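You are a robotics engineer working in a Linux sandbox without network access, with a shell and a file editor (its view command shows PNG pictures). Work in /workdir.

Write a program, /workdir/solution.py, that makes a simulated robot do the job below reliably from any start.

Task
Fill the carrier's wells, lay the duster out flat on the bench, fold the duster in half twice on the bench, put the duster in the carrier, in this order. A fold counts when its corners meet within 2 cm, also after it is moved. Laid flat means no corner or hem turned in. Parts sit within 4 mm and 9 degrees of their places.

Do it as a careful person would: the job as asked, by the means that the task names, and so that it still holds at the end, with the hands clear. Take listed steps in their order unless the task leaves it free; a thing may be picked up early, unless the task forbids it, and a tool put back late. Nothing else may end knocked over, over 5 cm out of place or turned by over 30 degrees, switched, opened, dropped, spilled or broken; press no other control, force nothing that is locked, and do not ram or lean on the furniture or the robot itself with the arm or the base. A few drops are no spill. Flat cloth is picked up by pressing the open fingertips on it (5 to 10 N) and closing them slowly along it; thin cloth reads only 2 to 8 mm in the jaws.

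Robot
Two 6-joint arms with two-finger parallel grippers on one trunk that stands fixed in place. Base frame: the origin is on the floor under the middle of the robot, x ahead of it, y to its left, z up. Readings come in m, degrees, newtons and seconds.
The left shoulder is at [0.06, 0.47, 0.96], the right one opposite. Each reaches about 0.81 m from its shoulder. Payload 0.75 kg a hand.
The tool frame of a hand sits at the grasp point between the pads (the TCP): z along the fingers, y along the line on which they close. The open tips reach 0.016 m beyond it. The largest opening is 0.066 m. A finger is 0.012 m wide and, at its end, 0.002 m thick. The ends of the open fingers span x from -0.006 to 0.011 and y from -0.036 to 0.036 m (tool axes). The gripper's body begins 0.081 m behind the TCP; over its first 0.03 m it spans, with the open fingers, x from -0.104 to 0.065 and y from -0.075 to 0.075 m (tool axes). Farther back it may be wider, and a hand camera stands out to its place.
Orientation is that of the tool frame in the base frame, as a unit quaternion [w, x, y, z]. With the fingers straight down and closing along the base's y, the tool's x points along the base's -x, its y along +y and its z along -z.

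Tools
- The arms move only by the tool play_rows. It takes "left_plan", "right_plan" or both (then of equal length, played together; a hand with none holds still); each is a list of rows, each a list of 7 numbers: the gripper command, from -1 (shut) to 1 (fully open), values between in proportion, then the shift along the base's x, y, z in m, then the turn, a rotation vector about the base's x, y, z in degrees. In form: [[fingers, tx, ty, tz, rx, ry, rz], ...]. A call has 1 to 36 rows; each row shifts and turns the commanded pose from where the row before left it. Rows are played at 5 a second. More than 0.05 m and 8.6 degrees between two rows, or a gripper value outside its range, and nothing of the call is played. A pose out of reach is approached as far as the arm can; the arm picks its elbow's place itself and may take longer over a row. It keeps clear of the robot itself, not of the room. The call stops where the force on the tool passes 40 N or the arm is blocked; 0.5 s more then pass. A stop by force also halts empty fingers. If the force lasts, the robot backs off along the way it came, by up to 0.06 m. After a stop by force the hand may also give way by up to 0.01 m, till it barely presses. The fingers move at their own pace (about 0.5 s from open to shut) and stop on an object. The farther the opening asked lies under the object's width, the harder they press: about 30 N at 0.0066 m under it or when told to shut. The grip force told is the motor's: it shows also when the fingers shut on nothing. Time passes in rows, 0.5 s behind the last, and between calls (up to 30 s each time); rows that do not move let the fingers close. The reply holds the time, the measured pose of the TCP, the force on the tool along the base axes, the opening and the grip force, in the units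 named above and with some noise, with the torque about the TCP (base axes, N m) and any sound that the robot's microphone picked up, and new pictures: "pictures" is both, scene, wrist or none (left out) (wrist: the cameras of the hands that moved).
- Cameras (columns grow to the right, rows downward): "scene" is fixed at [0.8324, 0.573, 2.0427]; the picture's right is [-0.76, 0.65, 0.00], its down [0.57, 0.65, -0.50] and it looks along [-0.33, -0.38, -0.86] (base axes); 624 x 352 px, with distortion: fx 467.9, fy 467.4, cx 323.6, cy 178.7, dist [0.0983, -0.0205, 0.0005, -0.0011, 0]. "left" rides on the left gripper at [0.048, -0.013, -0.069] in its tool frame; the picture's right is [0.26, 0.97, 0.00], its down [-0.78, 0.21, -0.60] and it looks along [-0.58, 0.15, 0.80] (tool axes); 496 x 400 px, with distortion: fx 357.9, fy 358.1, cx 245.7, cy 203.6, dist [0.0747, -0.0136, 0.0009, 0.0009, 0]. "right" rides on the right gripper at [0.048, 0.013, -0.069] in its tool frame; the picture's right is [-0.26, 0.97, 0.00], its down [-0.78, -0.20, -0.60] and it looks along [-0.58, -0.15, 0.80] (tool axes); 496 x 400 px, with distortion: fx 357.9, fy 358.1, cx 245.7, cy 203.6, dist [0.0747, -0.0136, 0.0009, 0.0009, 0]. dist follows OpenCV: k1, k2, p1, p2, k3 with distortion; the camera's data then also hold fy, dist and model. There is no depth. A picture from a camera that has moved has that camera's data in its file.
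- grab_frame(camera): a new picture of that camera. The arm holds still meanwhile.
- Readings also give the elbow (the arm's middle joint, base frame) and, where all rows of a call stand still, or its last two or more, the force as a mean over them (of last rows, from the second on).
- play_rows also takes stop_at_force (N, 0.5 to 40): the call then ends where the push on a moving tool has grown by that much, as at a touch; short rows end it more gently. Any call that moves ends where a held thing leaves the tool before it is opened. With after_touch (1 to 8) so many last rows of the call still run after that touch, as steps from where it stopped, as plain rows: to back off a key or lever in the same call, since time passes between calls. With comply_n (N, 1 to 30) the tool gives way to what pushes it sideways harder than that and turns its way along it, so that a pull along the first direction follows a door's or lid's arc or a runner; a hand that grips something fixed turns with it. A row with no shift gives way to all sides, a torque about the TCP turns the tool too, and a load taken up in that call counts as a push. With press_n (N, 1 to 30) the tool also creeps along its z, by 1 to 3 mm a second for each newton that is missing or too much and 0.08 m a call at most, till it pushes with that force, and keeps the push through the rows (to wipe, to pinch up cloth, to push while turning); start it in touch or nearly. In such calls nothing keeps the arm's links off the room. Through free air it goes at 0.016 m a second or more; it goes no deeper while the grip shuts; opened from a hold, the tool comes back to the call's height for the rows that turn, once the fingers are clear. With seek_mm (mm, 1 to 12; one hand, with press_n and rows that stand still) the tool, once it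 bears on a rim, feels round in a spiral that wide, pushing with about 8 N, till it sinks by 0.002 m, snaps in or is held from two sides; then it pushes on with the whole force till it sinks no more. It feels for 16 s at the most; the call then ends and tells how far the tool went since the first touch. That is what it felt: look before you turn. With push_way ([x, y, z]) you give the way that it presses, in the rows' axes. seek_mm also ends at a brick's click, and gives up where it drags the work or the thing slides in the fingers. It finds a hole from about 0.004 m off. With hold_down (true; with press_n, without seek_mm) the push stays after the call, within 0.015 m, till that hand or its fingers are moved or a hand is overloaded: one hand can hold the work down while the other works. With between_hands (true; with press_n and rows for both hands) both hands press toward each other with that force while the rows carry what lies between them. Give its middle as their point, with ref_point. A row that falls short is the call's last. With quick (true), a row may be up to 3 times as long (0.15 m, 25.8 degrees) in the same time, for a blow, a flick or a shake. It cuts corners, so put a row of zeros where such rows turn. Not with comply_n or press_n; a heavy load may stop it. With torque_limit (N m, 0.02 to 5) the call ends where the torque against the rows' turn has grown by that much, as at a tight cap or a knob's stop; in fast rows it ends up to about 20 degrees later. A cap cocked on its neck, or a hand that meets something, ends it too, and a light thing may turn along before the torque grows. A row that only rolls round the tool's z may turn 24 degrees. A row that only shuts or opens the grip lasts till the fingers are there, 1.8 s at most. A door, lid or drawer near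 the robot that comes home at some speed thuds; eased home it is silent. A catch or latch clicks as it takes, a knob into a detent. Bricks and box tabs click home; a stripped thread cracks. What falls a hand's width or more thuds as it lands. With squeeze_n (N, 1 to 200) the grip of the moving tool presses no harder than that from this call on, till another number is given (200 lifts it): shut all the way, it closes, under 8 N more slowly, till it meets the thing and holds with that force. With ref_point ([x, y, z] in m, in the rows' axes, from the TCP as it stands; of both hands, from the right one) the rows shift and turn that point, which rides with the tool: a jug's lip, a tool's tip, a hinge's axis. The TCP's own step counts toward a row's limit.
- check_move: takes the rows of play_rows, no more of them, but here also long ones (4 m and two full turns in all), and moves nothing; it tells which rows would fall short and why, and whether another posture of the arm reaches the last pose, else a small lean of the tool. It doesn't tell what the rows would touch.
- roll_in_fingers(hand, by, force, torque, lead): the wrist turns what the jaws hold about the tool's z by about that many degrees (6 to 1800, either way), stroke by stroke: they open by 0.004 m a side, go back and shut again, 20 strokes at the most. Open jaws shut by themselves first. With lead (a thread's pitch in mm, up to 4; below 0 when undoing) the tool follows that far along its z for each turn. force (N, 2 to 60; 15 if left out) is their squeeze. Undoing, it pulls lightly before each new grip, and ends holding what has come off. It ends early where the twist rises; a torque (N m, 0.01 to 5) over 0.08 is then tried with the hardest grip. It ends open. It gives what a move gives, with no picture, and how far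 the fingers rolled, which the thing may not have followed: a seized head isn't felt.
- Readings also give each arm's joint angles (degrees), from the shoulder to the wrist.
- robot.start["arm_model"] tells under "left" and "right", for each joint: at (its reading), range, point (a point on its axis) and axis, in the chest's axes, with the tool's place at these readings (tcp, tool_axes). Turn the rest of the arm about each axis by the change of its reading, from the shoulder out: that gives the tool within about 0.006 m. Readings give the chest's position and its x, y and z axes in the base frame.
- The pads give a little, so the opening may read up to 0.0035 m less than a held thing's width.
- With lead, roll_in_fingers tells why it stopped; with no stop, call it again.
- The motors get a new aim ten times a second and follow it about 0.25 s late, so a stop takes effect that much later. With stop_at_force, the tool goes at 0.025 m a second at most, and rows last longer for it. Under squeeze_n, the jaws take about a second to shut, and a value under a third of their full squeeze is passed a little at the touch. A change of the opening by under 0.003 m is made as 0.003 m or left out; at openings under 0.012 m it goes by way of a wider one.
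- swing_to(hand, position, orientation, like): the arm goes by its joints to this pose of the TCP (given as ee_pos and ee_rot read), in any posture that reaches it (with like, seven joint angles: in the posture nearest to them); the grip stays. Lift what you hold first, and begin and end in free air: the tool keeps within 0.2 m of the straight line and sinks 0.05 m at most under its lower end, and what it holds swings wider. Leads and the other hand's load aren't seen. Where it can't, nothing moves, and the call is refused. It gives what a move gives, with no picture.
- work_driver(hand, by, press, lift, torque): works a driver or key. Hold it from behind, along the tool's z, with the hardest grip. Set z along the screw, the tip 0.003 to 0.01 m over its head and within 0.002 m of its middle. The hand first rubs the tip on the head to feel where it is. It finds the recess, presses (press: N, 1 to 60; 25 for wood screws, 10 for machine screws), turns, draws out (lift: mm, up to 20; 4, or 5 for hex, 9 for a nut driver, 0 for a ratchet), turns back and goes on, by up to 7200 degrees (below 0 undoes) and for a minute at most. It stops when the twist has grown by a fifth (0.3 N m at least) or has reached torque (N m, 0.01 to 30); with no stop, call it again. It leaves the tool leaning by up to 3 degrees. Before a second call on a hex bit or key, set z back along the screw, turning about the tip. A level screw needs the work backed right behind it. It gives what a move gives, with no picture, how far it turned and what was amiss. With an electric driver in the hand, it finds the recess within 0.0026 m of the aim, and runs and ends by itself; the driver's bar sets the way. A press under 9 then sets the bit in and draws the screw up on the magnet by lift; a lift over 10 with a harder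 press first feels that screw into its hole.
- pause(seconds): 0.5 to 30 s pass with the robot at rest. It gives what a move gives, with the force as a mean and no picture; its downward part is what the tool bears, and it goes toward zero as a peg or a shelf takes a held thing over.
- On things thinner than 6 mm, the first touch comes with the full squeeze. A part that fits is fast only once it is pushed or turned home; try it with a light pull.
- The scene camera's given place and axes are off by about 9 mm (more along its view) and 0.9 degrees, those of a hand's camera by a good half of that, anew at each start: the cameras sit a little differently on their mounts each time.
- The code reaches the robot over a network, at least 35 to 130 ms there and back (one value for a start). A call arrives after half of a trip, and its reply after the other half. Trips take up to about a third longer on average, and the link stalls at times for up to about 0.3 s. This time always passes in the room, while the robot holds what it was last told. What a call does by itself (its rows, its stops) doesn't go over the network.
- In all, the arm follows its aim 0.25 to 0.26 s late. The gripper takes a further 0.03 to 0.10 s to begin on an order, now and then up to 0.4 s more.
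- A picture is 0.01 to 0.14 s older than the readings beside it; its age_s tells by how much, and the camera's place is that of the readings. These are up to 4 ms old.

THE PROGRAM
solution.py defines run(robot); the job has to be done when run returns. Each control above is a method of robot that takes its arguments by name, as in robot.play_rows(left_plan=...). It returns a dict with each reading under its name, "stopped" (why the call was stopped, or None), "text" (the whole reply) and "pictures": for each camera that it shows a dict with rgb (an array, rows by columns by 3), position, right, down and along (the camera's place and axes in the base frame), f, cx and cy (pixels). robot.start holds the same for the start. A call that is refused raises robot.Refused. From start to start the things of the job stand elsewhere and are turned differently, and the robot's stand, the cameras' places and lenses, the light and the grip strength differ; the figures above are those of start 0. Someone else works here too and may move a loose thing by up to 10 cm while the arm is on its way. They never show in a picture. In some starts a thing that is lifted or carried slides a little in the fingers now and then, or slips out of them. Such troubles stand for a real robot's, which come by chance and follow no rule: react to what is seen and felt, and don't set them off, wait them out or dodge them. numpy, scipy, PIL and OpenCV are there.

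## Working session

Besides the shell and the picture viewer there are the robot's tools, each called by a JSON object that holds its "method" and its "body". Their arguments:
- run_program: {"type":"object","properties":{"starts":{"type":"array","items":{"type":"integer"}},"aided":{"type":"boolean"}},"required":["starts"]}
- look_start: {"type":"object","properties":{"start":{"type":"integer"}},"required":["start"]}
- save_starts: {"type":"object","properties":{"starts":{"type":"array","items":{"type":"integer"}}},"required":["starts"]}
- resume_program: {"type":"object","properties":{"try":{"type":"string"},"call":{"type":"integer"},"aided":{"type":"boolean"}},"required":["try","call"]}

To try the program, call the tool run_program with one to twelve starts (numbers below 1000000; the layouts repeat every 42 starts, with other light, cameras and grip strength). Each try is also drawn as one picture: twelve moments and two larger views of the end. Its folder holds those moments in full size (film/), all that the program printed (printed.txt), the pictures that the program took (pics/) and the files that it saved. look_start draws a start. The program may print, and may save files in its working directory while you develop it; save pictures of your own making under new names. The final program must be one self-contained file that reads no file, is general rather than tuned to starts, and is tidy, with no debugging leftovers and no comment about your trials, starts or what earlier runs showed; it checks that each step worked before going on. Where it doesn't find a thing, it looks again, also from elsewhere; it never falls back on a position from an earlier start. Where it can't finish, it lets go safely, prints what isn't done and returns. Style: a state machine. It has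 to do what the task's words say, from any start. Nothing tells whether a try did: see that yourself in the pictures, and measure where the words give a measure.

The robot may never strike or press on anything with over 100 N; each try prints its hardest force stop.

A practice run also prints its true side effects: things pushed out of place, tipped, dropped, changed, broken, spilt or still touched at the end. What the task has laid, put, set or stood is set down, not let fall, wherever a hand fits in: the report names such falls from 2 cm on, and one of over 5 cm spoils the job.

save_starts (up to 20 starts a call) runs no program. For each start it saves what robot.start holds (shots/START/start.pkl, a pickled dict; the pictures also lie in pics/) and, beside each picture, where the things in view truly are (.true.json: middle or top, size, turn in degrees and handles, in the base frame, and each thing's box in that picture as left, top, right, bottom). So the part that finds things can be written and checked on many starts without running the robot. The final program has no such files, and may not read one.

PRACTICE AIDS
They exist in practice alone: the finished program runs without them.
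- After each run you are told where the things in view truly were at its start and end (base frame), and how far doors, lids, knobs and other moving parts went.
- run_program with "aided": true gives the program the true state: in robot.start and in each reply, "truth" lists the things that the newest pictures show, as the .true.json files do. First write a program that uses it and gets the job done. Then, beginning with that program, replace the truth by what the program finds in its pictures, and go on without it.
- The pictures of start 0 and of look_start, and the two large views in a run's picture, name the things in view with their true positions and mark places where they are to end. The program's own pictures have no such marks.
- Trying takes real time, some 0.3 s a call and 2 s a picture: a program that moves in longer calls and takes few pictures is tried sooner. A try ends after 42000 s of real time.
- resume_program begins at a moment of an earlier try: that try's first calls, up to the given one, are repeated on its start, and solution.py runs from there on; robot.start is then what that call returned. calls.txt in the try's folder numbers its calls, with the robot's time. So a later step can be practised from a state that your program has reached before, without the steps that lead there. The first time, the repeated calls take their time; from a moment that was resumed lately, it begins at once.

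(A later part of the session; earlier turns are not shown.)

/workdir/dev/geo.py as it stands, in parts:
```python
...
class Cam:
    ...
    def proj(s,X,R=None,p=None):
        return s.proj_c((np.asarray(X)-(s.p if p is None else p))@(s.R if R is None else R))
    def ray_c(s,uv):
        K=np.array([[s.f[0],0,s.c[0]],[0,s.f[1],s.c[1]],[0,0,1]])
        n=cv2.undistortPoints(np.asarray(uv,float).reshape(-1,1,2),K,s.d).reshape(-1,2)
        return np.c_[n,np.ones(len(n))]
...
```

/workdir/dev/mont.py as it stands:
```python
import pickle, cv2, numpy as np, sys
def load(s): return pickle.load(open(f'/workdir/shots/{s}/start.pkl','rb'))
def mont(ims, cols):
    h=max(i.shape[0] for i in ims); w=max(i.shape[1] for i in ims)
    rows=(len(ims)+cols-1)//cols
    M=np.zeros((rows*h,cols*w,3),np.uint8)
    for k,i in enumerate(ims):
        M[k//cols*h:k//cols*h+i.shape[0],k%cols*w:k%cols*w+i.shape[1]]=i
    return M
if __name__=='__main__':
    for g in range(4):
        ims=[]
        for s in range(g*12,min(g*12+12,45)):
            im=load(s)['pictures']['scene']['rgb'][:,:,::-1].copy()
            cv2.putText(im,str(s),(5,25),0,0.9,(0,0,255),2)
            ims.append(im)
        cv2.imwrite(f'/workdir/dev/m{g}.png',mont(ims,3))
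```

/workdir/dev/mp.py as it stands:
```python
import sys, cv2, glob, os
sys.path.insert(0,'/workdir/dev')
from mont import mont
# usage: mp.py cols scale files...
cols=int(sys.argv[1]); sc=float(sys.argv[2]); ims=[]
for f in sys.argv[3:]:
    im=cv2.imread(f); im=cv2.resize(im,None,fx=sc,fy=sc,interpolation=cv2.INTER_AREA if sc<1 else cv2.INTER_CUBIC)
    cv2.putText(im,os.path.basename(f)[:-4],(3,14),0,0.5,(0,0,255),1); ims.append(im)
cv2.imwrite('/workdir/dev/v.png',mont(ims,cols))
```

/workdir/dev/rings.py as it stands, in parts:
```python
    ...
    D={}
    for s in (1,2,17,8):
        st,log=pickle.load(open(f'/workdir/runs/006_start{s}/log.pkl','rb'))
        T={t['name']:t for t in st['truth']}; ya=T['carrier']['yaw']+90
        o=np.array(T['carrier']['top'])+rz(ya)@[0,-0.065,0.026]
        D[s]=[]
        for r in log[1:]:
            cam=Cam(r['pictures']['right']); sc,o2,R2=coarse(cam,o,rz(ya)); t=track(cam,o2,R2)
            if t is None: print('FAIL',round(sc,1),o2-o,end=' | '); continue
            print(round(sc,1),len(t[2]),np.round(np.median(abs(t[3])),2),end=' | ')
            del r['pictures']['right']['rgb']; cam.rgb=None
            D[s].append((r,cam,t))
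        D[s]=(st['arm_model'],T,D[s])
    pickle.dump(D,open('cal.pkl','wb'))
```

```bash
cd /workdir; d=$(ls -d runs/*start34 | tail -1); cat $d/log.txt | cut -c1-150; python3 dev/mp.py 4 0.9 $(ls $d/pics/0*_left.png | tail -8)
```

```text
right cmd [ 0.4331 -0.4629  0.874 ] err [-0.0004  0.0004  0.0054] [ 0.35 -0.55 -0.08] None 2.2 [1.8, 0.6, 2.7] 0.0659 1.8
0 [  1.5   0.  100. ] [ -0.8   0.7 103.5] [-1.2, 0.8, 1.1]
0 [  3.   0. 100.] [ -1.1   0.8 102.5] [-1.9, 0.5, 0.8]
0 [  4.5   0.  100. ] [ -1.1   0.7 101.1] [-4.2, -0.5, 0.0]
0 [  6.   0. 100.] [  1.    0.8 101.5] [-4.6, -0.3, 0.2]
0 [  7.5   0.  100. ] [  1.7   0.6 101. ] [-3.6, 1.1, 0.5]
0 [  9.   0. 100.] [  4.1   0.4 101.5] [-5.1, -0.6, 0.1]
0 [  7.5   0.  100. ] [  4.1   0.4 101.5] [-1.3, -0.9, -0.4]
0 [  6.   0. 100.] [  4.1   0.4 101.5] [0.6, 1.0, -0.7]
0 [  4.5   0.  100. ] [  2.9   0.9 100.6] [3.5, 0.9, 0.1]
0 [  3.   0. 100.] [ 1.2  0.7 99.2] [4.3, -0.8, -0.4]
0 [  1.5   0.  100. ] [-0.7  0.7 98.1] [5.8, 0.1, -0.8]
0 [  0.   0. 100.] [-2.6  0.6 97.9] [4.9, 0.0, -1.4]
0 [ -1.5   0.  100. ] [-3.9  0.6 97.8] [4.9, 0.3, -0.6]
0 [ -3.   0. 100.] [-5.5  0.5 98. ] [4.5, -0.1, -1.7]
0 [ -1.5   0.  100. ] [-5.6  0.5 97.9] [3.4, -0.2, -1.2]
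0 [  0.   0. 100.] [-5.6  0.5 97.9] [-1.3, 0.5, -1.1]
1 [  0.    1.5 100. ] [-5.6  0.5 97.9] [-0.9, -0.2, -0.6]
1 [  0.   3. 100.] [-5.6  1.4 98.1] [-0.6, -0.1, -1.8]
1 [  0.    4.5 100. ] [-5.7  3.2 97.8] [0.9, -0.5, -1.2]
1 [  0.   6. 100.] [-5.9  4.1 97.9] [-0.6, -0.3, -1.2]
1 [  0.    7.5 100. ] [-6.   6.5 97.8] [-1.2, -0.6, -2.2]
1 [  0.   9. 100.] [-5.9  7.5 98. ] [-0.2, -1.0, -1.6]
1 [  0.    7.5 100. ] [-5.9  7.6 97.9] [-1.2, -0.6, -0.9]
1 [  0.   6. 100.] [-6.   6.7 97.9] [-0.5, -0.2, -0.8]
1 [  0.    4.5 100. ] [-5.7  5.7 97.9] [-0.7, 0.4, -0.8]
1 [  0.   3. 100.] [-5.8  4.4 97.8] [-0.6, 0.5, -1.2]
1 [  0.    1.5 100. ] [-5.8  2.6 98. ] [-0.3, 0.6, -1.7]
1 [  0.   0. 100.] [-5.7  1.  97.9] [0.3, 0.4, -1.6]
1 [  0.   -1.5 100. ] [-5.8 -0.3 98.1] [0.6, 0.3, -2.0]
1 [  0.  -3. 100.] [-5.4 -1.9 97.8] [0.7, 0.3, -0.6]
1 [  0.   -1.5 100. ] [-5.4 -1.8 97.8] [0.7, 0.4, -1.8]
1 [  0.   0. 100.] [-5.5 -1.1 98. ] [-0.1, -0.3, -2.1]
2 [  0.    0.  101.5] [-6.  -1.1 98. ] [-0.4, -0.4, -2.5]
2 [  0.   0. 103.] [-6.7 -1.1 97.8] [0.0, -0.8, -3.3]
2 [  0.    0.  104.5] [-7.5 -1.  98.8] [-0.6, -0.8, -3.7]
2 [  0.   0. 106.] [-7.  -1.1 99.5] [-0.4, -0.2, -3.1]
2 [  0.    0.  107.5] [ -6.5  -1.1 101.2] [0.5, -0.8, -4.0]
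2 [  0.   0. 109.] [ -7.4  -1.1 102.7] [0.3, -1.0, -3.5]
2 [  0.    0.  107.5] [ -7.4  -1.1 102.6] [0.7, -0.2, -2.7]
2 [  0.   0. 106.] [ -6.9  -1.1 102.7] [-1.1, -0.5, -0.7]
2 [  0.    0.  104.5] [ -6.1  -1.1 102.8] [1.3, 0.0, -0.2]
2 [  0.   0. 103.] [ -5.2  -0.9 102.9] [-0.9, -0.7, -0.5]
2 [  0.    0.  101.5] [ -4.   -0.8 103. ] [-0.5, 0.7, 0.0]
2 [  0.   0. 100.] [ -3.4  -0.3 103.3] [0.6, -0.6, 1.7]
2 [ 0.   0.  98.5] [ -2.3  -0.3 102.7] [-0.1, 0.6, 2.2]
2 [ 0.  0. 97.] [-1.300e+00 -1.000e-01  1.025e+02] [1.7, 0.6, 1.9]
2 [ 0.   0.  98.5] [-1.300e+00 -1.000e-01  1.025e+02] [1.6, -0.4, 0.4]
2 [  0.   0. 100.] [ -1.5  -0.2 102.5] [1.0, 0.9, -0.5]
right cmd [ 0.4531 -0.4429  0.874 ] err [-0.0056 -0.0006  0.001 ] [ 0.34 -0.1   0.03] None 39.2 [-4.1, -0.2, 0.3] 0.0659 0.7
dither [-3.1  0.1  1.2] [-0.5, 0.5, 0.4]
right cmd [ 0.4131 -0.4429  0.874 ] err [-0.0024 -0.0012 -0.0015] [ 0.25  0.48 -0.21] None 42.5 [5.0, -0.1, -0.6] 0.0659 0.9
dither [-4.8 -0.4 -2. ] [2.1, 0.6, -1.5]
right cmd [ 0.4531 -0.4829  0.874 ] err [-0.005   0.0004  0.0013] [ 0.24 -0.1  -0.09] None 45.8 [-4.4, 1.5, 0.5] 0.0659 0.9
dither [-3.3 -0.1  1.3] [0.1, 0.8, -0.2]
right cmd [ 0.4131 -0.4829  0.874 ] err [-0.0031  0.0008 -0.0016] [0.34 0.36 0.03] None 49.1 [4.6, 0.3, -1.2] 0.0659 1.0
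dither [-4.7  0.3 -2.1] [2.4, 0.4, -1.5]
right cmd [ 0.3 -0.6  1. ] err [-0.0028  0.0021 -0.0017] [ 0.93  0.15 -0.21] None 53.4 [-0.5, -0.1, -3.1] 0.0659 1.5
left cmd [0.33 0.2  1.02] err [ 0.0004 -0.0019 -0.0019] [0.12 0.46 0.  ] None 55.2 [4.8, -3.8, 1.2] 0.0659 1.5
left cmd [0.33 0.1  1.  ] err [0.0001 0.0026 0.0023] [-0.24  1.2   0.25] None 57.9 [-4.2, 5.0, -1.7] 0.0659 2.4
left cmd [ 0.2828 -0.0871  1.    ] err [0.0028 0.0139 0.    ] [ 0.59  1.36 -0.11] None 59.9 [-1.6, 2.9, 0.9] 0.0659 2.3
left cmd [ 0.3014 -0.1335  0.98  ] err [-0.0042  0.033   0.0047] [4.02 2.83 0.18] None 60.8 [-0.8, 0.9, 1.4] 0.0659 1.3
left cmd [ 0.3014 -0.1335  0.98  ] err [-0.0055  0.0304  0.0059] [ 2.46  3.43 -0.86] None 62.8 [1.8, -6.4, 4.8] 0.0659 1.9
left cmd [ 0.3014 -0.1335  0.98  ] err [-0.0024  0.0324 -0.0125] [5.91 1.76 0.78] None 65.8 [-0.7, 0.5, -3.1] 0.0659 2.6
left cmd [ 0.3125 -0.1614  0.95  ] err [-0.0036  0.0287  0.0078] [ 6.7   3.21 -1.27] None 67.7 [3.2, -5.1, 4.5] 0.0659 2.3
left cmd [ 0.2902 -0.1057  1.08  ] err [ 0.0083 -0.0018 -0.088 ] [-3.06 -0.11 -0.01] None 68.9 [-0.2, 1.0, -3.7] 0.0659 1.4
left cmd [0.4 0.3 0.9] err [ 0.1272 -0.0625 -0.0125] [10.37 18.55  0.  ] stopped in row 17 (left hand): the arm was blocked; the commanded pose is now
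```

View /workdir/dev/v.png

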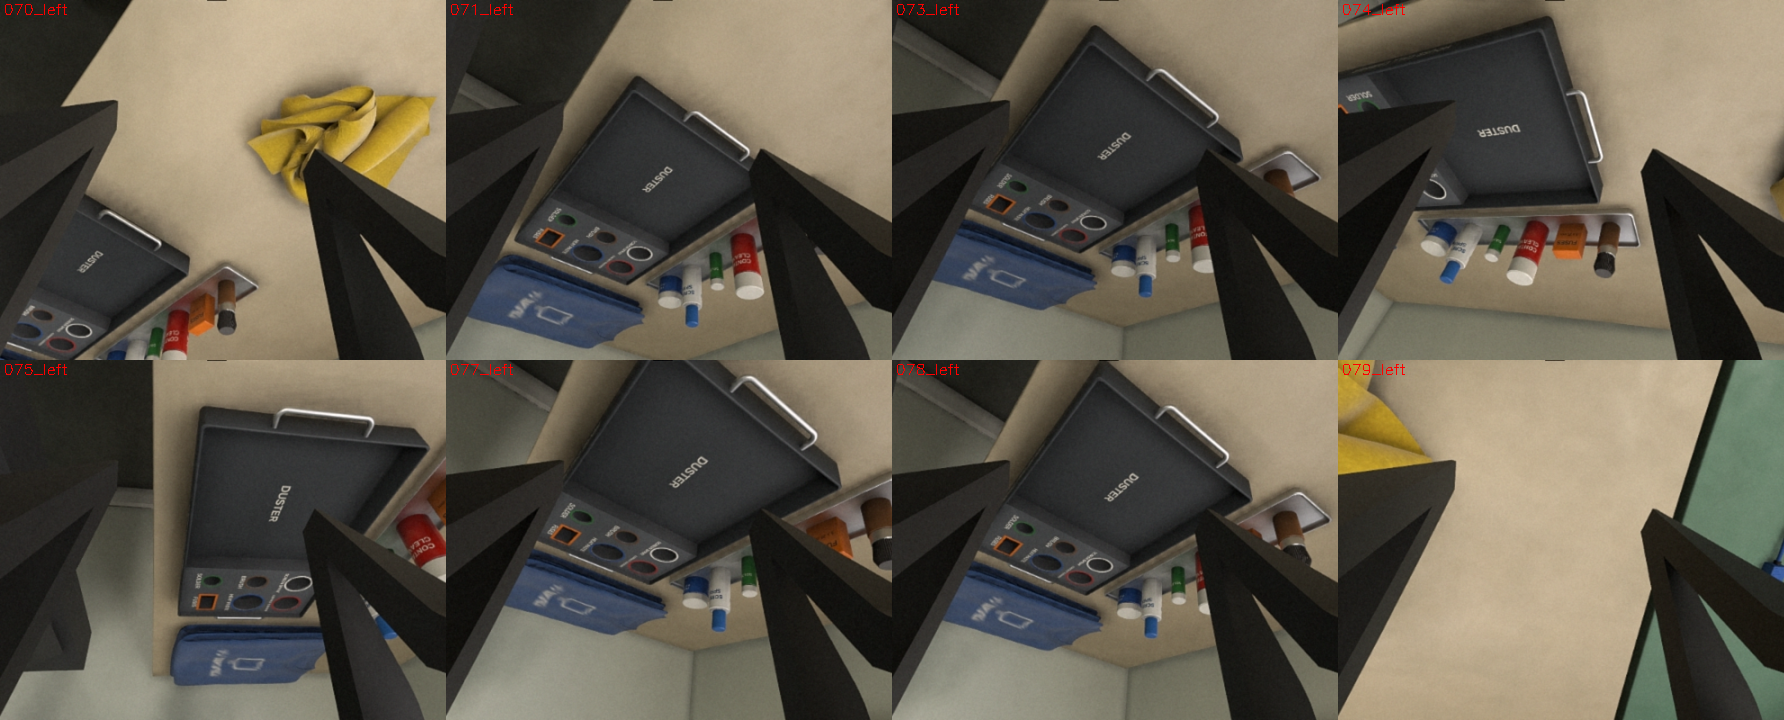

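```bash
cd /workdir/dev; tail -1 ../runs/007_start34/log.txt; cat > t6.py <<'E'
from geo import *
import re
np.set_printoptions(precision=2,suppress=True,linewidth=200)
def rv(v): return Rot.from_rotvec(v).as_matrix()
def q2R(q): return Rot.from_quat([q[1],q[2],q[3],q[0]]).as_matrix()
from t3 import fk
E
python3 - <<'E'
s=open('/workdir/dev/t3.py').read()
fk=s[s.index('def fk'):s.index('out={}')]
t=open('/workdir/dev/t6.py').read().replace('from t3 import fk\n',fk)
t+='''
X=[]
for s in (1,2,17,8):
    st,log=pickle.load(open(f'/workdir/runs/006_start{s}/log.pkl','rb'))
    L=[l for l in open(f'/workdir/runs/006_start{s}/printed.txt') if 'cmd' in l]
    Y=[];prev=None
    for r,l in zip(log,L):
        v=[np.array(x.split(),float) for x in re.findall(r'\\[([^\\],]*)\\]',l)]
        A,P,tcp,Rt=fk(st['arm_model']['right'],r['right_joint angles'],np.array(r['chest position']))
        J=np.vstack([np.cross(A,tcp-P).T,A.T])
        e=np.degrees(np.linalg.solve(J,np.r_[v[1],np.radians(v[2])]))
        if prev is not None:
            d=np.r_[np.array(r['right_ee_pos'])-prev[0],Rot.from_matrix(q2R(r['right_ee_rot'])@prev[1].T).as_rotvec()]
            Y.append(np.r_[e,np.degrees(np.linalg.solve(J,d))])
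        prev=np.array(r['right_ee_pos']),q2R(r['right_ee_rot'])
    Y=np.array(Y); o=[]
    for j in range(6):
        p=Y[Y[:,6+j]>3,j]; m=Y[Y[:,6+j]<-3,j]; o.append([(m.mean()-p.mean())/2,(m.mean()+p.mean())/2,np.hypot(p.std(),m.std())/1.41])
    print(s,'band',np.array(o)[:,0],'mid',np.array(o)[:,1],'sd',np.array(o)[:,2])
    print('  start',st['right_ee_pos'],st['right_ee_rot'])
'''
open('/workdir/dev/t6.py','w').write(t)
E
python3 t6.py
python3 - <<'E'
import cv2,numpy as np,sys
sys.path.insert(0,'/workdir/dev')
from mont import mont
ims=[]
for f in ('011','014','013'):
    im=cv2.imread(f'/workdir/runs/005_start1/pics/{f}_right.png')
    im=(255*(im/255.)**0.6).astype(np.uint8)
    ims.append(cv2.resize(im[70:250,90:440],None,fx=2,fy=2,interpolation=cv2.INTER_CUBIC))
im=cv2.imread(f'/workdir/runs/007_start34/pics/079_left.png');im=(255*(im/255.)**0.6).astype(np.uint8)
ims.append(cv2.resize(im[70:250,70:420],None,fx=2,fy=2,interpolation=cv2.INTER_CUBIC))
cv2.imwrite('/workdir/dev/v.png',mont(ims,2))
E
```

```text
left cmd [0.4 0.3 0.9] err [ 0.1272 -0.0625 -0.0125] [10.37 18.55  0.  ] stopped in row 17 (left hand): the arm was blocked; the commanded pose is now the measured one 73.5 [-6.5, 3.4, -3.7] 0.0659 3.8
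1 band [-0.24  0.47  0.42 -0.03  0.2  -0.35] mid [-0.16 -0.51 -0.4  -0.08  1.08 -0.28] sd [0.43 0.38 0.4  0.68 0.49 0.62]
  start [0.4683, -0.367, 0.9951] [-0.008, -0.001, 1.0, -0.001]
2 band [-0.01  0.52  0.34  0.09  0.22 -0.02] mid [ 0.13 -0.05 -0.43 -0.6   1.31  0.31] sd [0.26 0.52 0.44 0.32 0.72 0.41]
  start [0.266, -0.7685, 1.0231] [-0.008, 0.001, 1.0, 0.012]
17 band [-0.07  0.4   0.46  0.15  0.14 -0.12] mid [-0.19 -0.08  0.04  0.19  0.58 -0.25] sd [0.39 0.33 0.31 0.59 0.54 0.52]
  start [0.3733, -0.3514, 1.0417] [-0.006, -0.001, 1.0, -0.002]
8 band [0.12 0.19 0.24 0.22 0.17 0.12] mid [ 0.2   0.34 -0.2  -0.55  0.68  0.28] sd [0.22 0.44 0.42 0.38 0.64 0.46]
  start [0.2567, -0.6485, 1.0374] [-0.007, 0.0, 1.0, 0.007]
```

View /workdir/dev/v.png

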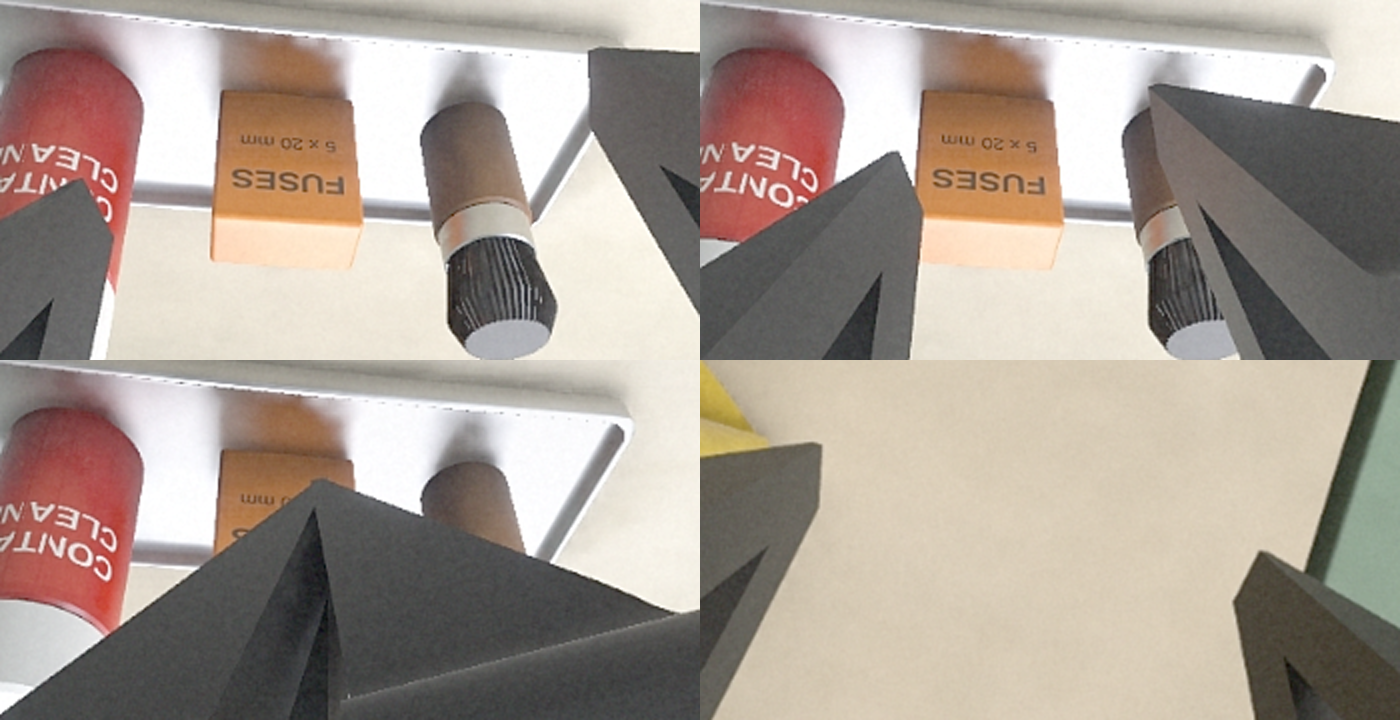

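```bash
cd /workdir/dev; cat > t7.py <<'E'
from geo import *
from mont import load, mont
from scipy.ndimage import map_coordinates
from scipy.optimize import least_squares
np.set_printoptions(precision=2,suppress=True,linewidth=200)
def rv(v): return Rot.from_rotvec(v).as_matrix()
def q2R(q): return Rot.from_quat([q[1],q[2],q[3],q[0]]).as_matrix()
MO={}
for h in('left','right'):
    A=[]
    for s in range(45):
        d=load(s); cam=Cam(d['pictures'][h]); Re=q2R(d[h+'_ee_rot'])
        A.append(np.r_[Re.T@(cam.p-d[h+'_ee_pos'])*1e3,Rot.from_matrix(Re.T@cam.R).as_rotvec(degrees=True),cam.f,cam.c,cam.d[:2]*100])
    A=np.array(A); print(h,A.mean(0),'\n  sd',A.std(0)); MO[h]=A[:,:6]
ims=[]
for s in range(0,12):
    d=load(s)
    for h in ('left','right'):
        cam=Cam(d['pictures'][h]); Re=q2R(d[h+'_ee_rot']); im=cam.rgb[:,:,::-1].copy()
        for sg in(1,-1):
            uv=cam.proj(np.array([[0.006,sg*0.033,0.016],[-0.006,sg*0.033,0.016]])@Re.T+d[h+'_ee_pos'])
            cv2.polylines(im,[uv.round().astype(np.int32)],False,(0,0,255),1)
        ims.append(cv2.resize(im,None,fx=.6,fy=.6,interpolation=cv2.INTER_AREA))
cv2.imwrite('v.png',mont(ims,6))
E
python3 t7.py
```

```text
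left [ 48.25 -12.4  -69.56 -31.15 -23.96  72.42 357.9  358.1  245.7  203.6    7.47  -1.36] 
  sd [0.4  0.19 0.56 0.06 0.08 0.05 0.   0.   0.   0.   0.   0.  ]
right [ 47.65  12.28 -70.72 -25.71 -33.39 100.8  357.9  358.1  245.7  203.6    7.47  -1.36] 
  sd [0.18 0.15 0.27 0.07 0.08 0.07 0.   0.   0.   0.   0.   0.  ]
```

View /workdir/dev/v.png

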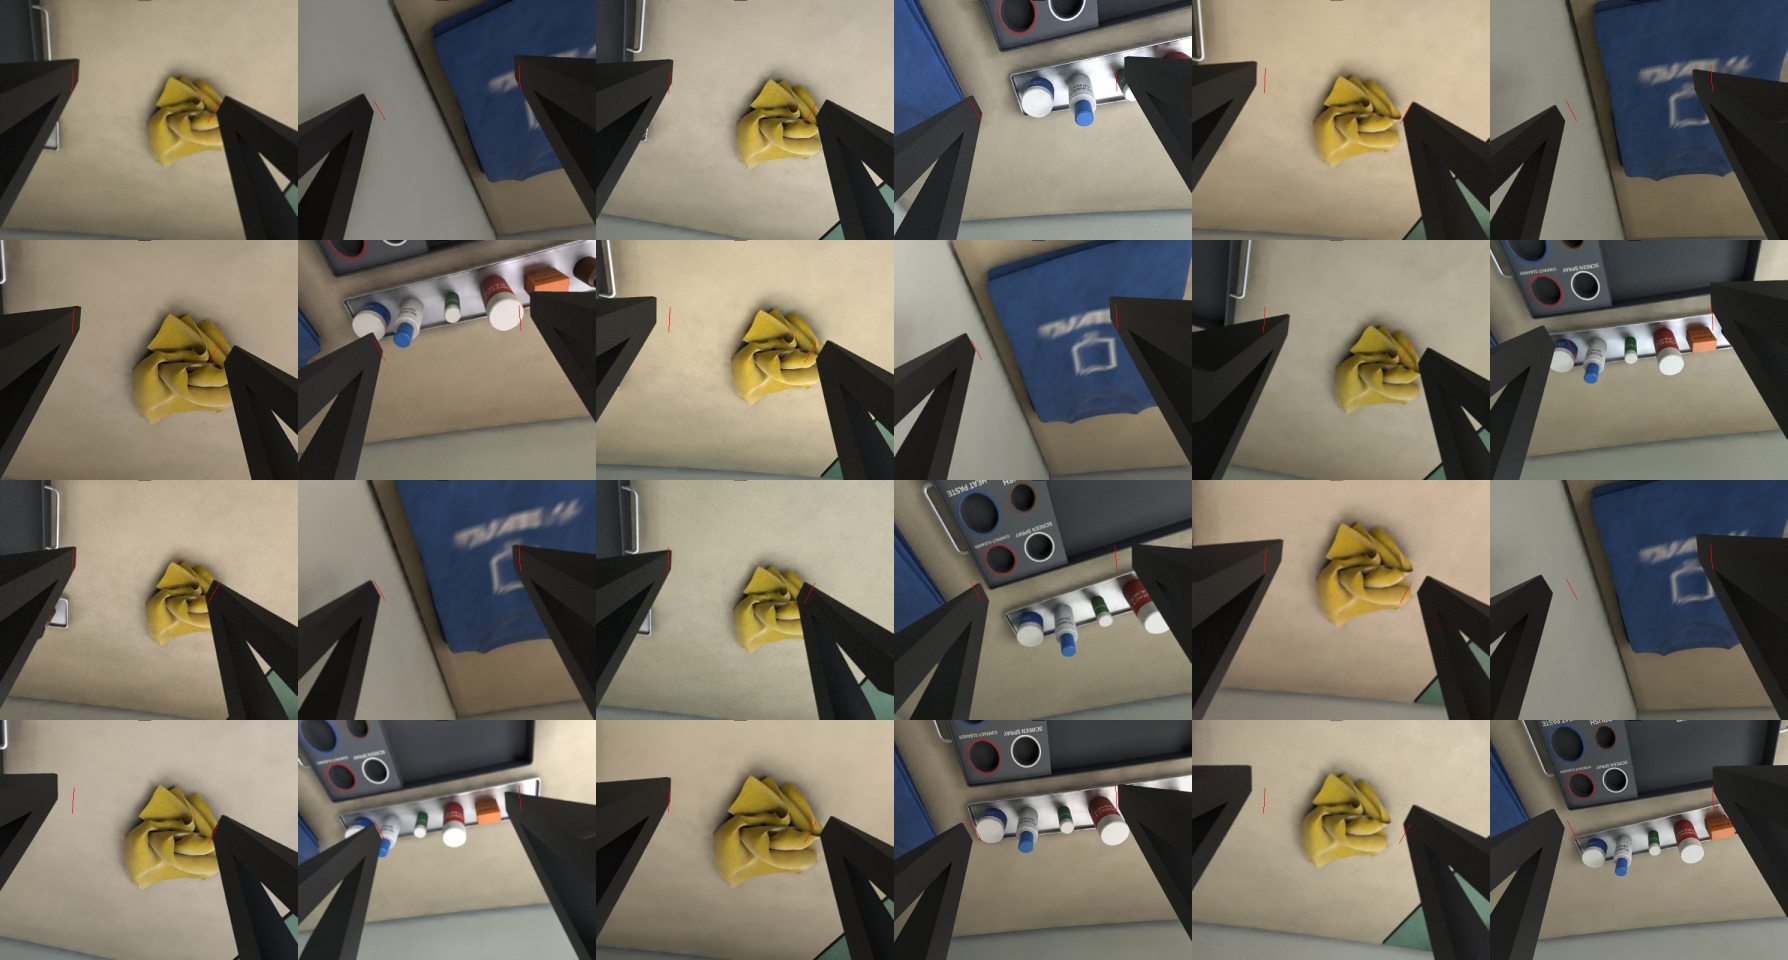

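```bash
cd /workdir/dev; cat > t8.py <<'E'
from geo import *
from mont import load, mont
from scipy.ndimage import map_coordinates
from scipy.optimize import least_squares
np.set_printoptions(precision=2,suppress=True,linewidth=200)
def rv(v): return Rot.from_rotvec(v).as_matrix()
def q2R(q): return Rot.from_quat([q[1],q[2],q[3],q[0]]).as_matrix()
NOM={'left':([48,-12.5,-69.5],[-31.15,-23.96,72.42]),'right':([47.65,12.3,-70.7],[-25.71,-33.39,100.8])}
def model(g,w):
    P=[];T=[]
    for sg in(1,-1):
        y=sg*(w/2+g[7]); c1=np.array([g[0],y,g[2]]); c2=np.array([g[1],y,g[2]])
        for a,d,ts in((c1+[0,sg*g[6],0],np.array([g[3],sg*g[4],-1]),np.linspace(.002,.022,14)),(c2,c1-c2,np.linspace(.15,.85,10)),(c2,np.array([-g[5],0,-1]),np.linspace(.002,.03,14))):
            for t in ts: P.append(a+t*d); T.append(d/np.linalg.norm(d))
    return np.array(P),np.array(T)
def pr(cam,h,m,g,w):
    P,T=model(g,w); p=np.array(NOM[h][0])*1e-3+m[3:]; R=rv(np.radians(NOM[h][1]))@rv(m[:3])
    uv=cam.proj(P,R,p); t=cam.proj(P+1e-4*T,R,p)-uv; t/=np.linalg.norm(t,axis=1)[:,None]; n=t[:,::-1]*[1,-1]
    for k in(0,1):
        sl=slice(38*k,38*k+38); mid=uv[sl].mean(0); n[sl]*=np.sign(((uv[sl]-mid)*n[sl]).sum(1))[:,None]
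    return uv,n
def edges(L,uv,n,span):
    s=np.arange(-span-2,span+2.01,0.5); q=uv[:,None]+s[None,:,None]*n[:,None]
    v=map_coordinates(L,[q[...,1],q[...,0]],order=1,mode='nearest'); d=v[:,4:]-v[:,:-4]; d=d[:,1:-1]; j=d[:,1:-1].argmax(1)+1; i=np.arange(len(uv))
    a,b,c=d[i,j-1],d[i,j],d[i,j+1]; off=s[3:-3][j]+0.5*np.clip(0.5*(a-c)/np.minimum(a-2*b+c,-1e-6),-1,1)
    return uv+off[:,None]*n,(b>12)&(uv[:,0]>3)&(uv[:,0]<492)
g=np.array([.005,-.005,.015,.25,.45,.25,0,0])
V=[(h,Cam(load(s)['pictures'][h])) for s in range(45) for h in('left','right')]
V=[v for v in V if v[0]=='left']
M=[np.zeros(6) for v in V]; SG=np.array([.008]*3+[.005]*3)
Ls=[cv2.GaussianBlur(np.minimum(cam.rgb.astype(np.float32).mean(2),255),(0,0),0.8) for h,cam in V]
for it,span in enumerate((40,25,12,6,3,2)):
    O=[edges(L,*pr(cam,h,m,g,.066),span) for (h,cam),m,L in zip(V,M,Ls)]
    def r1(k,m,g):
        uv,n=pr(V[k][1],V[k][0],m,g,.066); e=((uv-O[k][0])*n).sum(1)*O[k][1]; c=span/6; return np.r_[e/np.sqrt(1+abs(e)/c)/0.5,m/SG]
    for gn in range(4):
        H=np.zeros((8+6*len(V),)*2); b=np.zeros(len(H))
        for k in range(len(V)):
            r=r1(k,M[k],g); J=np.array([(r1(k,M[k],g+e*1e-6)-r)/1e-6 for e in np.eye(8)]+[(r1(k,M[k]+e*1e-6,g)-r)/1e-6 for e in np.eye(6)]).T
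            ix=np.r_[0:8,8+6*k:14+6*k]; H[np.ix_(ix,ix)]+=J.T@J; b[ix]+=J.T@r
        H[7,7]+=1e12; H[6,6]+=1e6; H[3:6,3:6]+=np.eye(3)*100
        d=-np.linalg.solve(H,b)*0.8; g=g+d[:8]; M=[m+x for m,x in zip(M,d[8:].reshape(-1,6))]
    print(span,g*1e3,np.median([np.median(abs(r1(k,M[k],g)[:76]))*0.5 for k in range(len(V))]))
M=np.array(M); print(np.degrees(M[:,:3]).std(0),M[:,3:].std(0)*1e3,M[:,3:].mean(0)*1e3)
V=[('right',Cam(load(s)['pictures']['right'])) for s in (1,2,17,8)]
for h,cam in V:
    L=cv2.GaussianBlur(cam.rgb.astype(np.float32).mean(2),(0,0),0.8); m=np.zeros(6)
    for span in (40,25,12,6,3,2):
        o=edges(L,*pr(cam,h,m,g,.066),span)
        def f(m):
            uv,n=pr(cam,h,m,g,.066); e=((uv-o[0])*n).sum(1)*o[1]; return np.r_[e/np.sqrt(1+abs(e)/(span/6))/0.5,m/SG]
        r=least_squares(f,m); m=r.x
    print(np.degrees(m[:3]),m[3:]*1e3,np.median(abs(r.fun)),o[1].sum())
E
time python3 t8.py
```

```text
40 [  12.14    4.75   18.19  482.33 -473.27  194.73    7.95   -0.  ] 1.0834624146127032
25 [  12.2     4.52   18.32  494.79 -431.2   174.58    8.74   -0.  ] 0.3068172500636539
12 [  11.53    3.99   18.13  486.96 -390.43  170.79    8.25   -0.  ] 0.24072636093061495
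6 [  11.79    3.76   18.18  442.92 -358.63  171.02    8.12   -0.  ] 0.20150545569521572
3 [  11.64    3.29   17.7   410.56 -309.28  174.64    7.7    -0.  ] 0.1448900582776026
2 [ 13.08   3.43  17.5  326.49 -28.86 176.76   3.18  -0.  ] 0.11196320987811385
[0.35 0.36 0.5 ] [3.83 2.71 5.53] [4.84 0.84 0.85]
[0.64 0.49 0.39] [ 3.78 -4.4   2.4 ] 0.20561609175487017 70
[1.16 1.58 1.48] [ 8.43  3.53 -3.21] 0.2301043394083072 72
[0.45 1.51 1.12] [0.87 0.41 5.9 ] 0.36776750392592894 70
[0.33 1.93 1.02] [0.53 2.8  4.86] 0.43661747222787967 75
real	0m8.572s
user	0m8.609s
sys	0m0.136s
```

```bash
cd /workdir/dev; cat > t9.py <<'E'
exec(open('t8.py').read().split("g=np.array")[0])
g=np.array([8.2e-3,-1.4e-3,17e-3,.326,-.029,.177,3.2e-3,0]); SG=np.array([.03]*3+[.006]*3)
def corners(h,cam):
    L=cv2.GaussianBlur(cam.rgb.astype(np.float32).mean(2),(0,0),0.8); m=np.zeros(6)
    for span in (40,25,12,6,4):
        o=edges(L,*pr(cam,h,m,g,.066),span)
        def f(m):
            uv,n=pr(cam,h,m,g,.066); e=((uv-o[0])*n).sum(1)*o[1]; return np.r_[e/np.sqrt(1+abs(e)/(span/6))/0.5,m/SG]
        r=least_squares(f,m,method='lm'); m=r.x
    C=[];D=[]
    for k in(0,38):
        ln=[]
        for a,b in((0,14),(14,24),(24,38)):
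            p=cam.ray_c(o[0][k+a:k+b][o[1][k+a:k+b]])[:,:2] if o[1][k+a:k+b].sum()>5 else None
            if p is None: return None
            v=cv2.fitLine((p*358).astype(np.float32),cv2.DIST_HUBER,0.3,.001,.001).ravel(); l=np.array([-v[1],v[0],(v[1]*v[2]-v[0]*v[3])/358]); ln.append(l)
            if np.median(abs(np.c_[p,np.ones(len(p))]@l))*358>0.3: return None
        for a,b in((0,1),(1,2)):
            c=np.cross(ln[a],ln[b]); C.append(c[:2]/c[2])
        D.append(ln)
    return np.array(C),np.array(D)
V=[(h,s,corners(h,Cam(load(s)['pictures'][h]))) for s in range(45) for h in('left','right')]
V=[v for v in V if v[2] is not None]; print(len(V),[v[1] for v in V if v[0]=='right'])
KN={1:([0.24,-0.57,-0.02],[-1.5,-1.47,1.07]),2:([0.12,0.62,-0.15],[4.13,6.53,-3.07]),17:([0.23,0.16,-0.08],[-5.03,3.73,4.79]),8:([0.24,0.28,-0.27],[-5.58,6.43,3.97])}
def f(x):
    out=[]; G=x[:10]
    for (h,s,(C,D)),m in zip(V,x[10:].reshape(-1,6)):
        p=np.array(NOM[h][0])*1e-3+m[3:]; R=rv(np.radians(NOM[h][1]))@rv(m[:3])
        P=np.array([[G[0],sg*.033,G[2]] if i==0 else [G[1],sg*.033,G[3]] for sg in(1,-1) for i in(0,1)])
        X=(P-p)@R; out.append(((X[:,:2]/X[:,2:]-C)*358/0.3).ravel()); out.append(m/([.005]*3+[.003]*3))
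        for k,sg in enumerate((1,-1)):
            for e,d in((0,[G[4],sg*G[5],-1]),(2,[-G[6],sg*G[7],-1])):
                Y=(P[2*k+e//2]+0.02*np.array(d)-p)@R; out.append([D[k][e]@Y/Y[2]*358/1])
    return np.concatenate(out)
r=least_squares(f,np.r_[.006,-.004,.016,.016,.3,.3,.2,0,0,0,np.zeros(6*len(V))],method='lm'); x=r.x
print(x[:8]*1e3,np.abs(r.fun.reshape(len(V),-1)).mean(0))
M=x[10:].reshape(-1,6)
for h in('left','right'):
    m=M[[v[0]==h for v in V]]; print(h,np.degrees(m[:,:3]).mean(0),np.degrees(m[:,:3]).std(0),m[:,3:].mean(0)*1e3,m[:,3:].std(0)*1e3)
for v,m in zip(V,M):
    if v[0]=='right' and v[1] in KN: print(v[1],np.degrees(m[:3]),m[3:]*1e3,KN[v[1]])
E
time python3 t9.py
```

```text
74 [0, 2, 3, 4, 8, 9, 10, 12, 14, 15, 16, 17, 18, 19, 20, 21, 22, 23, 25, 27, 29, 30, 31, 32, 36, 37, 38, 40, 42, 43]
[  8.91  -1.57  16.06  16.1  222.18 370.57 313.51  74.56] [0.64 1.13 0.69 1.05 0.74 0.8  0.82 0.88 0.66 0.44 0.97 1.26 0.88 1.54 0.74 0.32 0.57 0.28]
left [-0.   -0.04 -0.15] [0.21 0.12 0.32] [-0.2  -0.85  0.03] [4.11 3.11 5.45]
right [0.07 0.02 0.09] [0.35 0.2  0.38] [ 0.29  1.54 -0.04] [5.2  3.37 5.77]
2 [ 0.32 -0.07  0.87] [ 3.72  7.15 -3.18] ([0.12, 0.62, -0.15], [4.13, 6.53, -3.07])
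8 [-0.03  0.09  0.36] [-5.09  6.24  4.46] ([0.24, 0.28, -0.27], [-5.58, 6.43, 3.97])
17 [ 0.16 -0.02  0.49] [-4.56  3.31  5.2 ] ([0.23, 0.16, -0.08], [-5.03, 3.73, 4.79])
real	0m23.589s
user	0m23.697s
sys	0m0.112s
```

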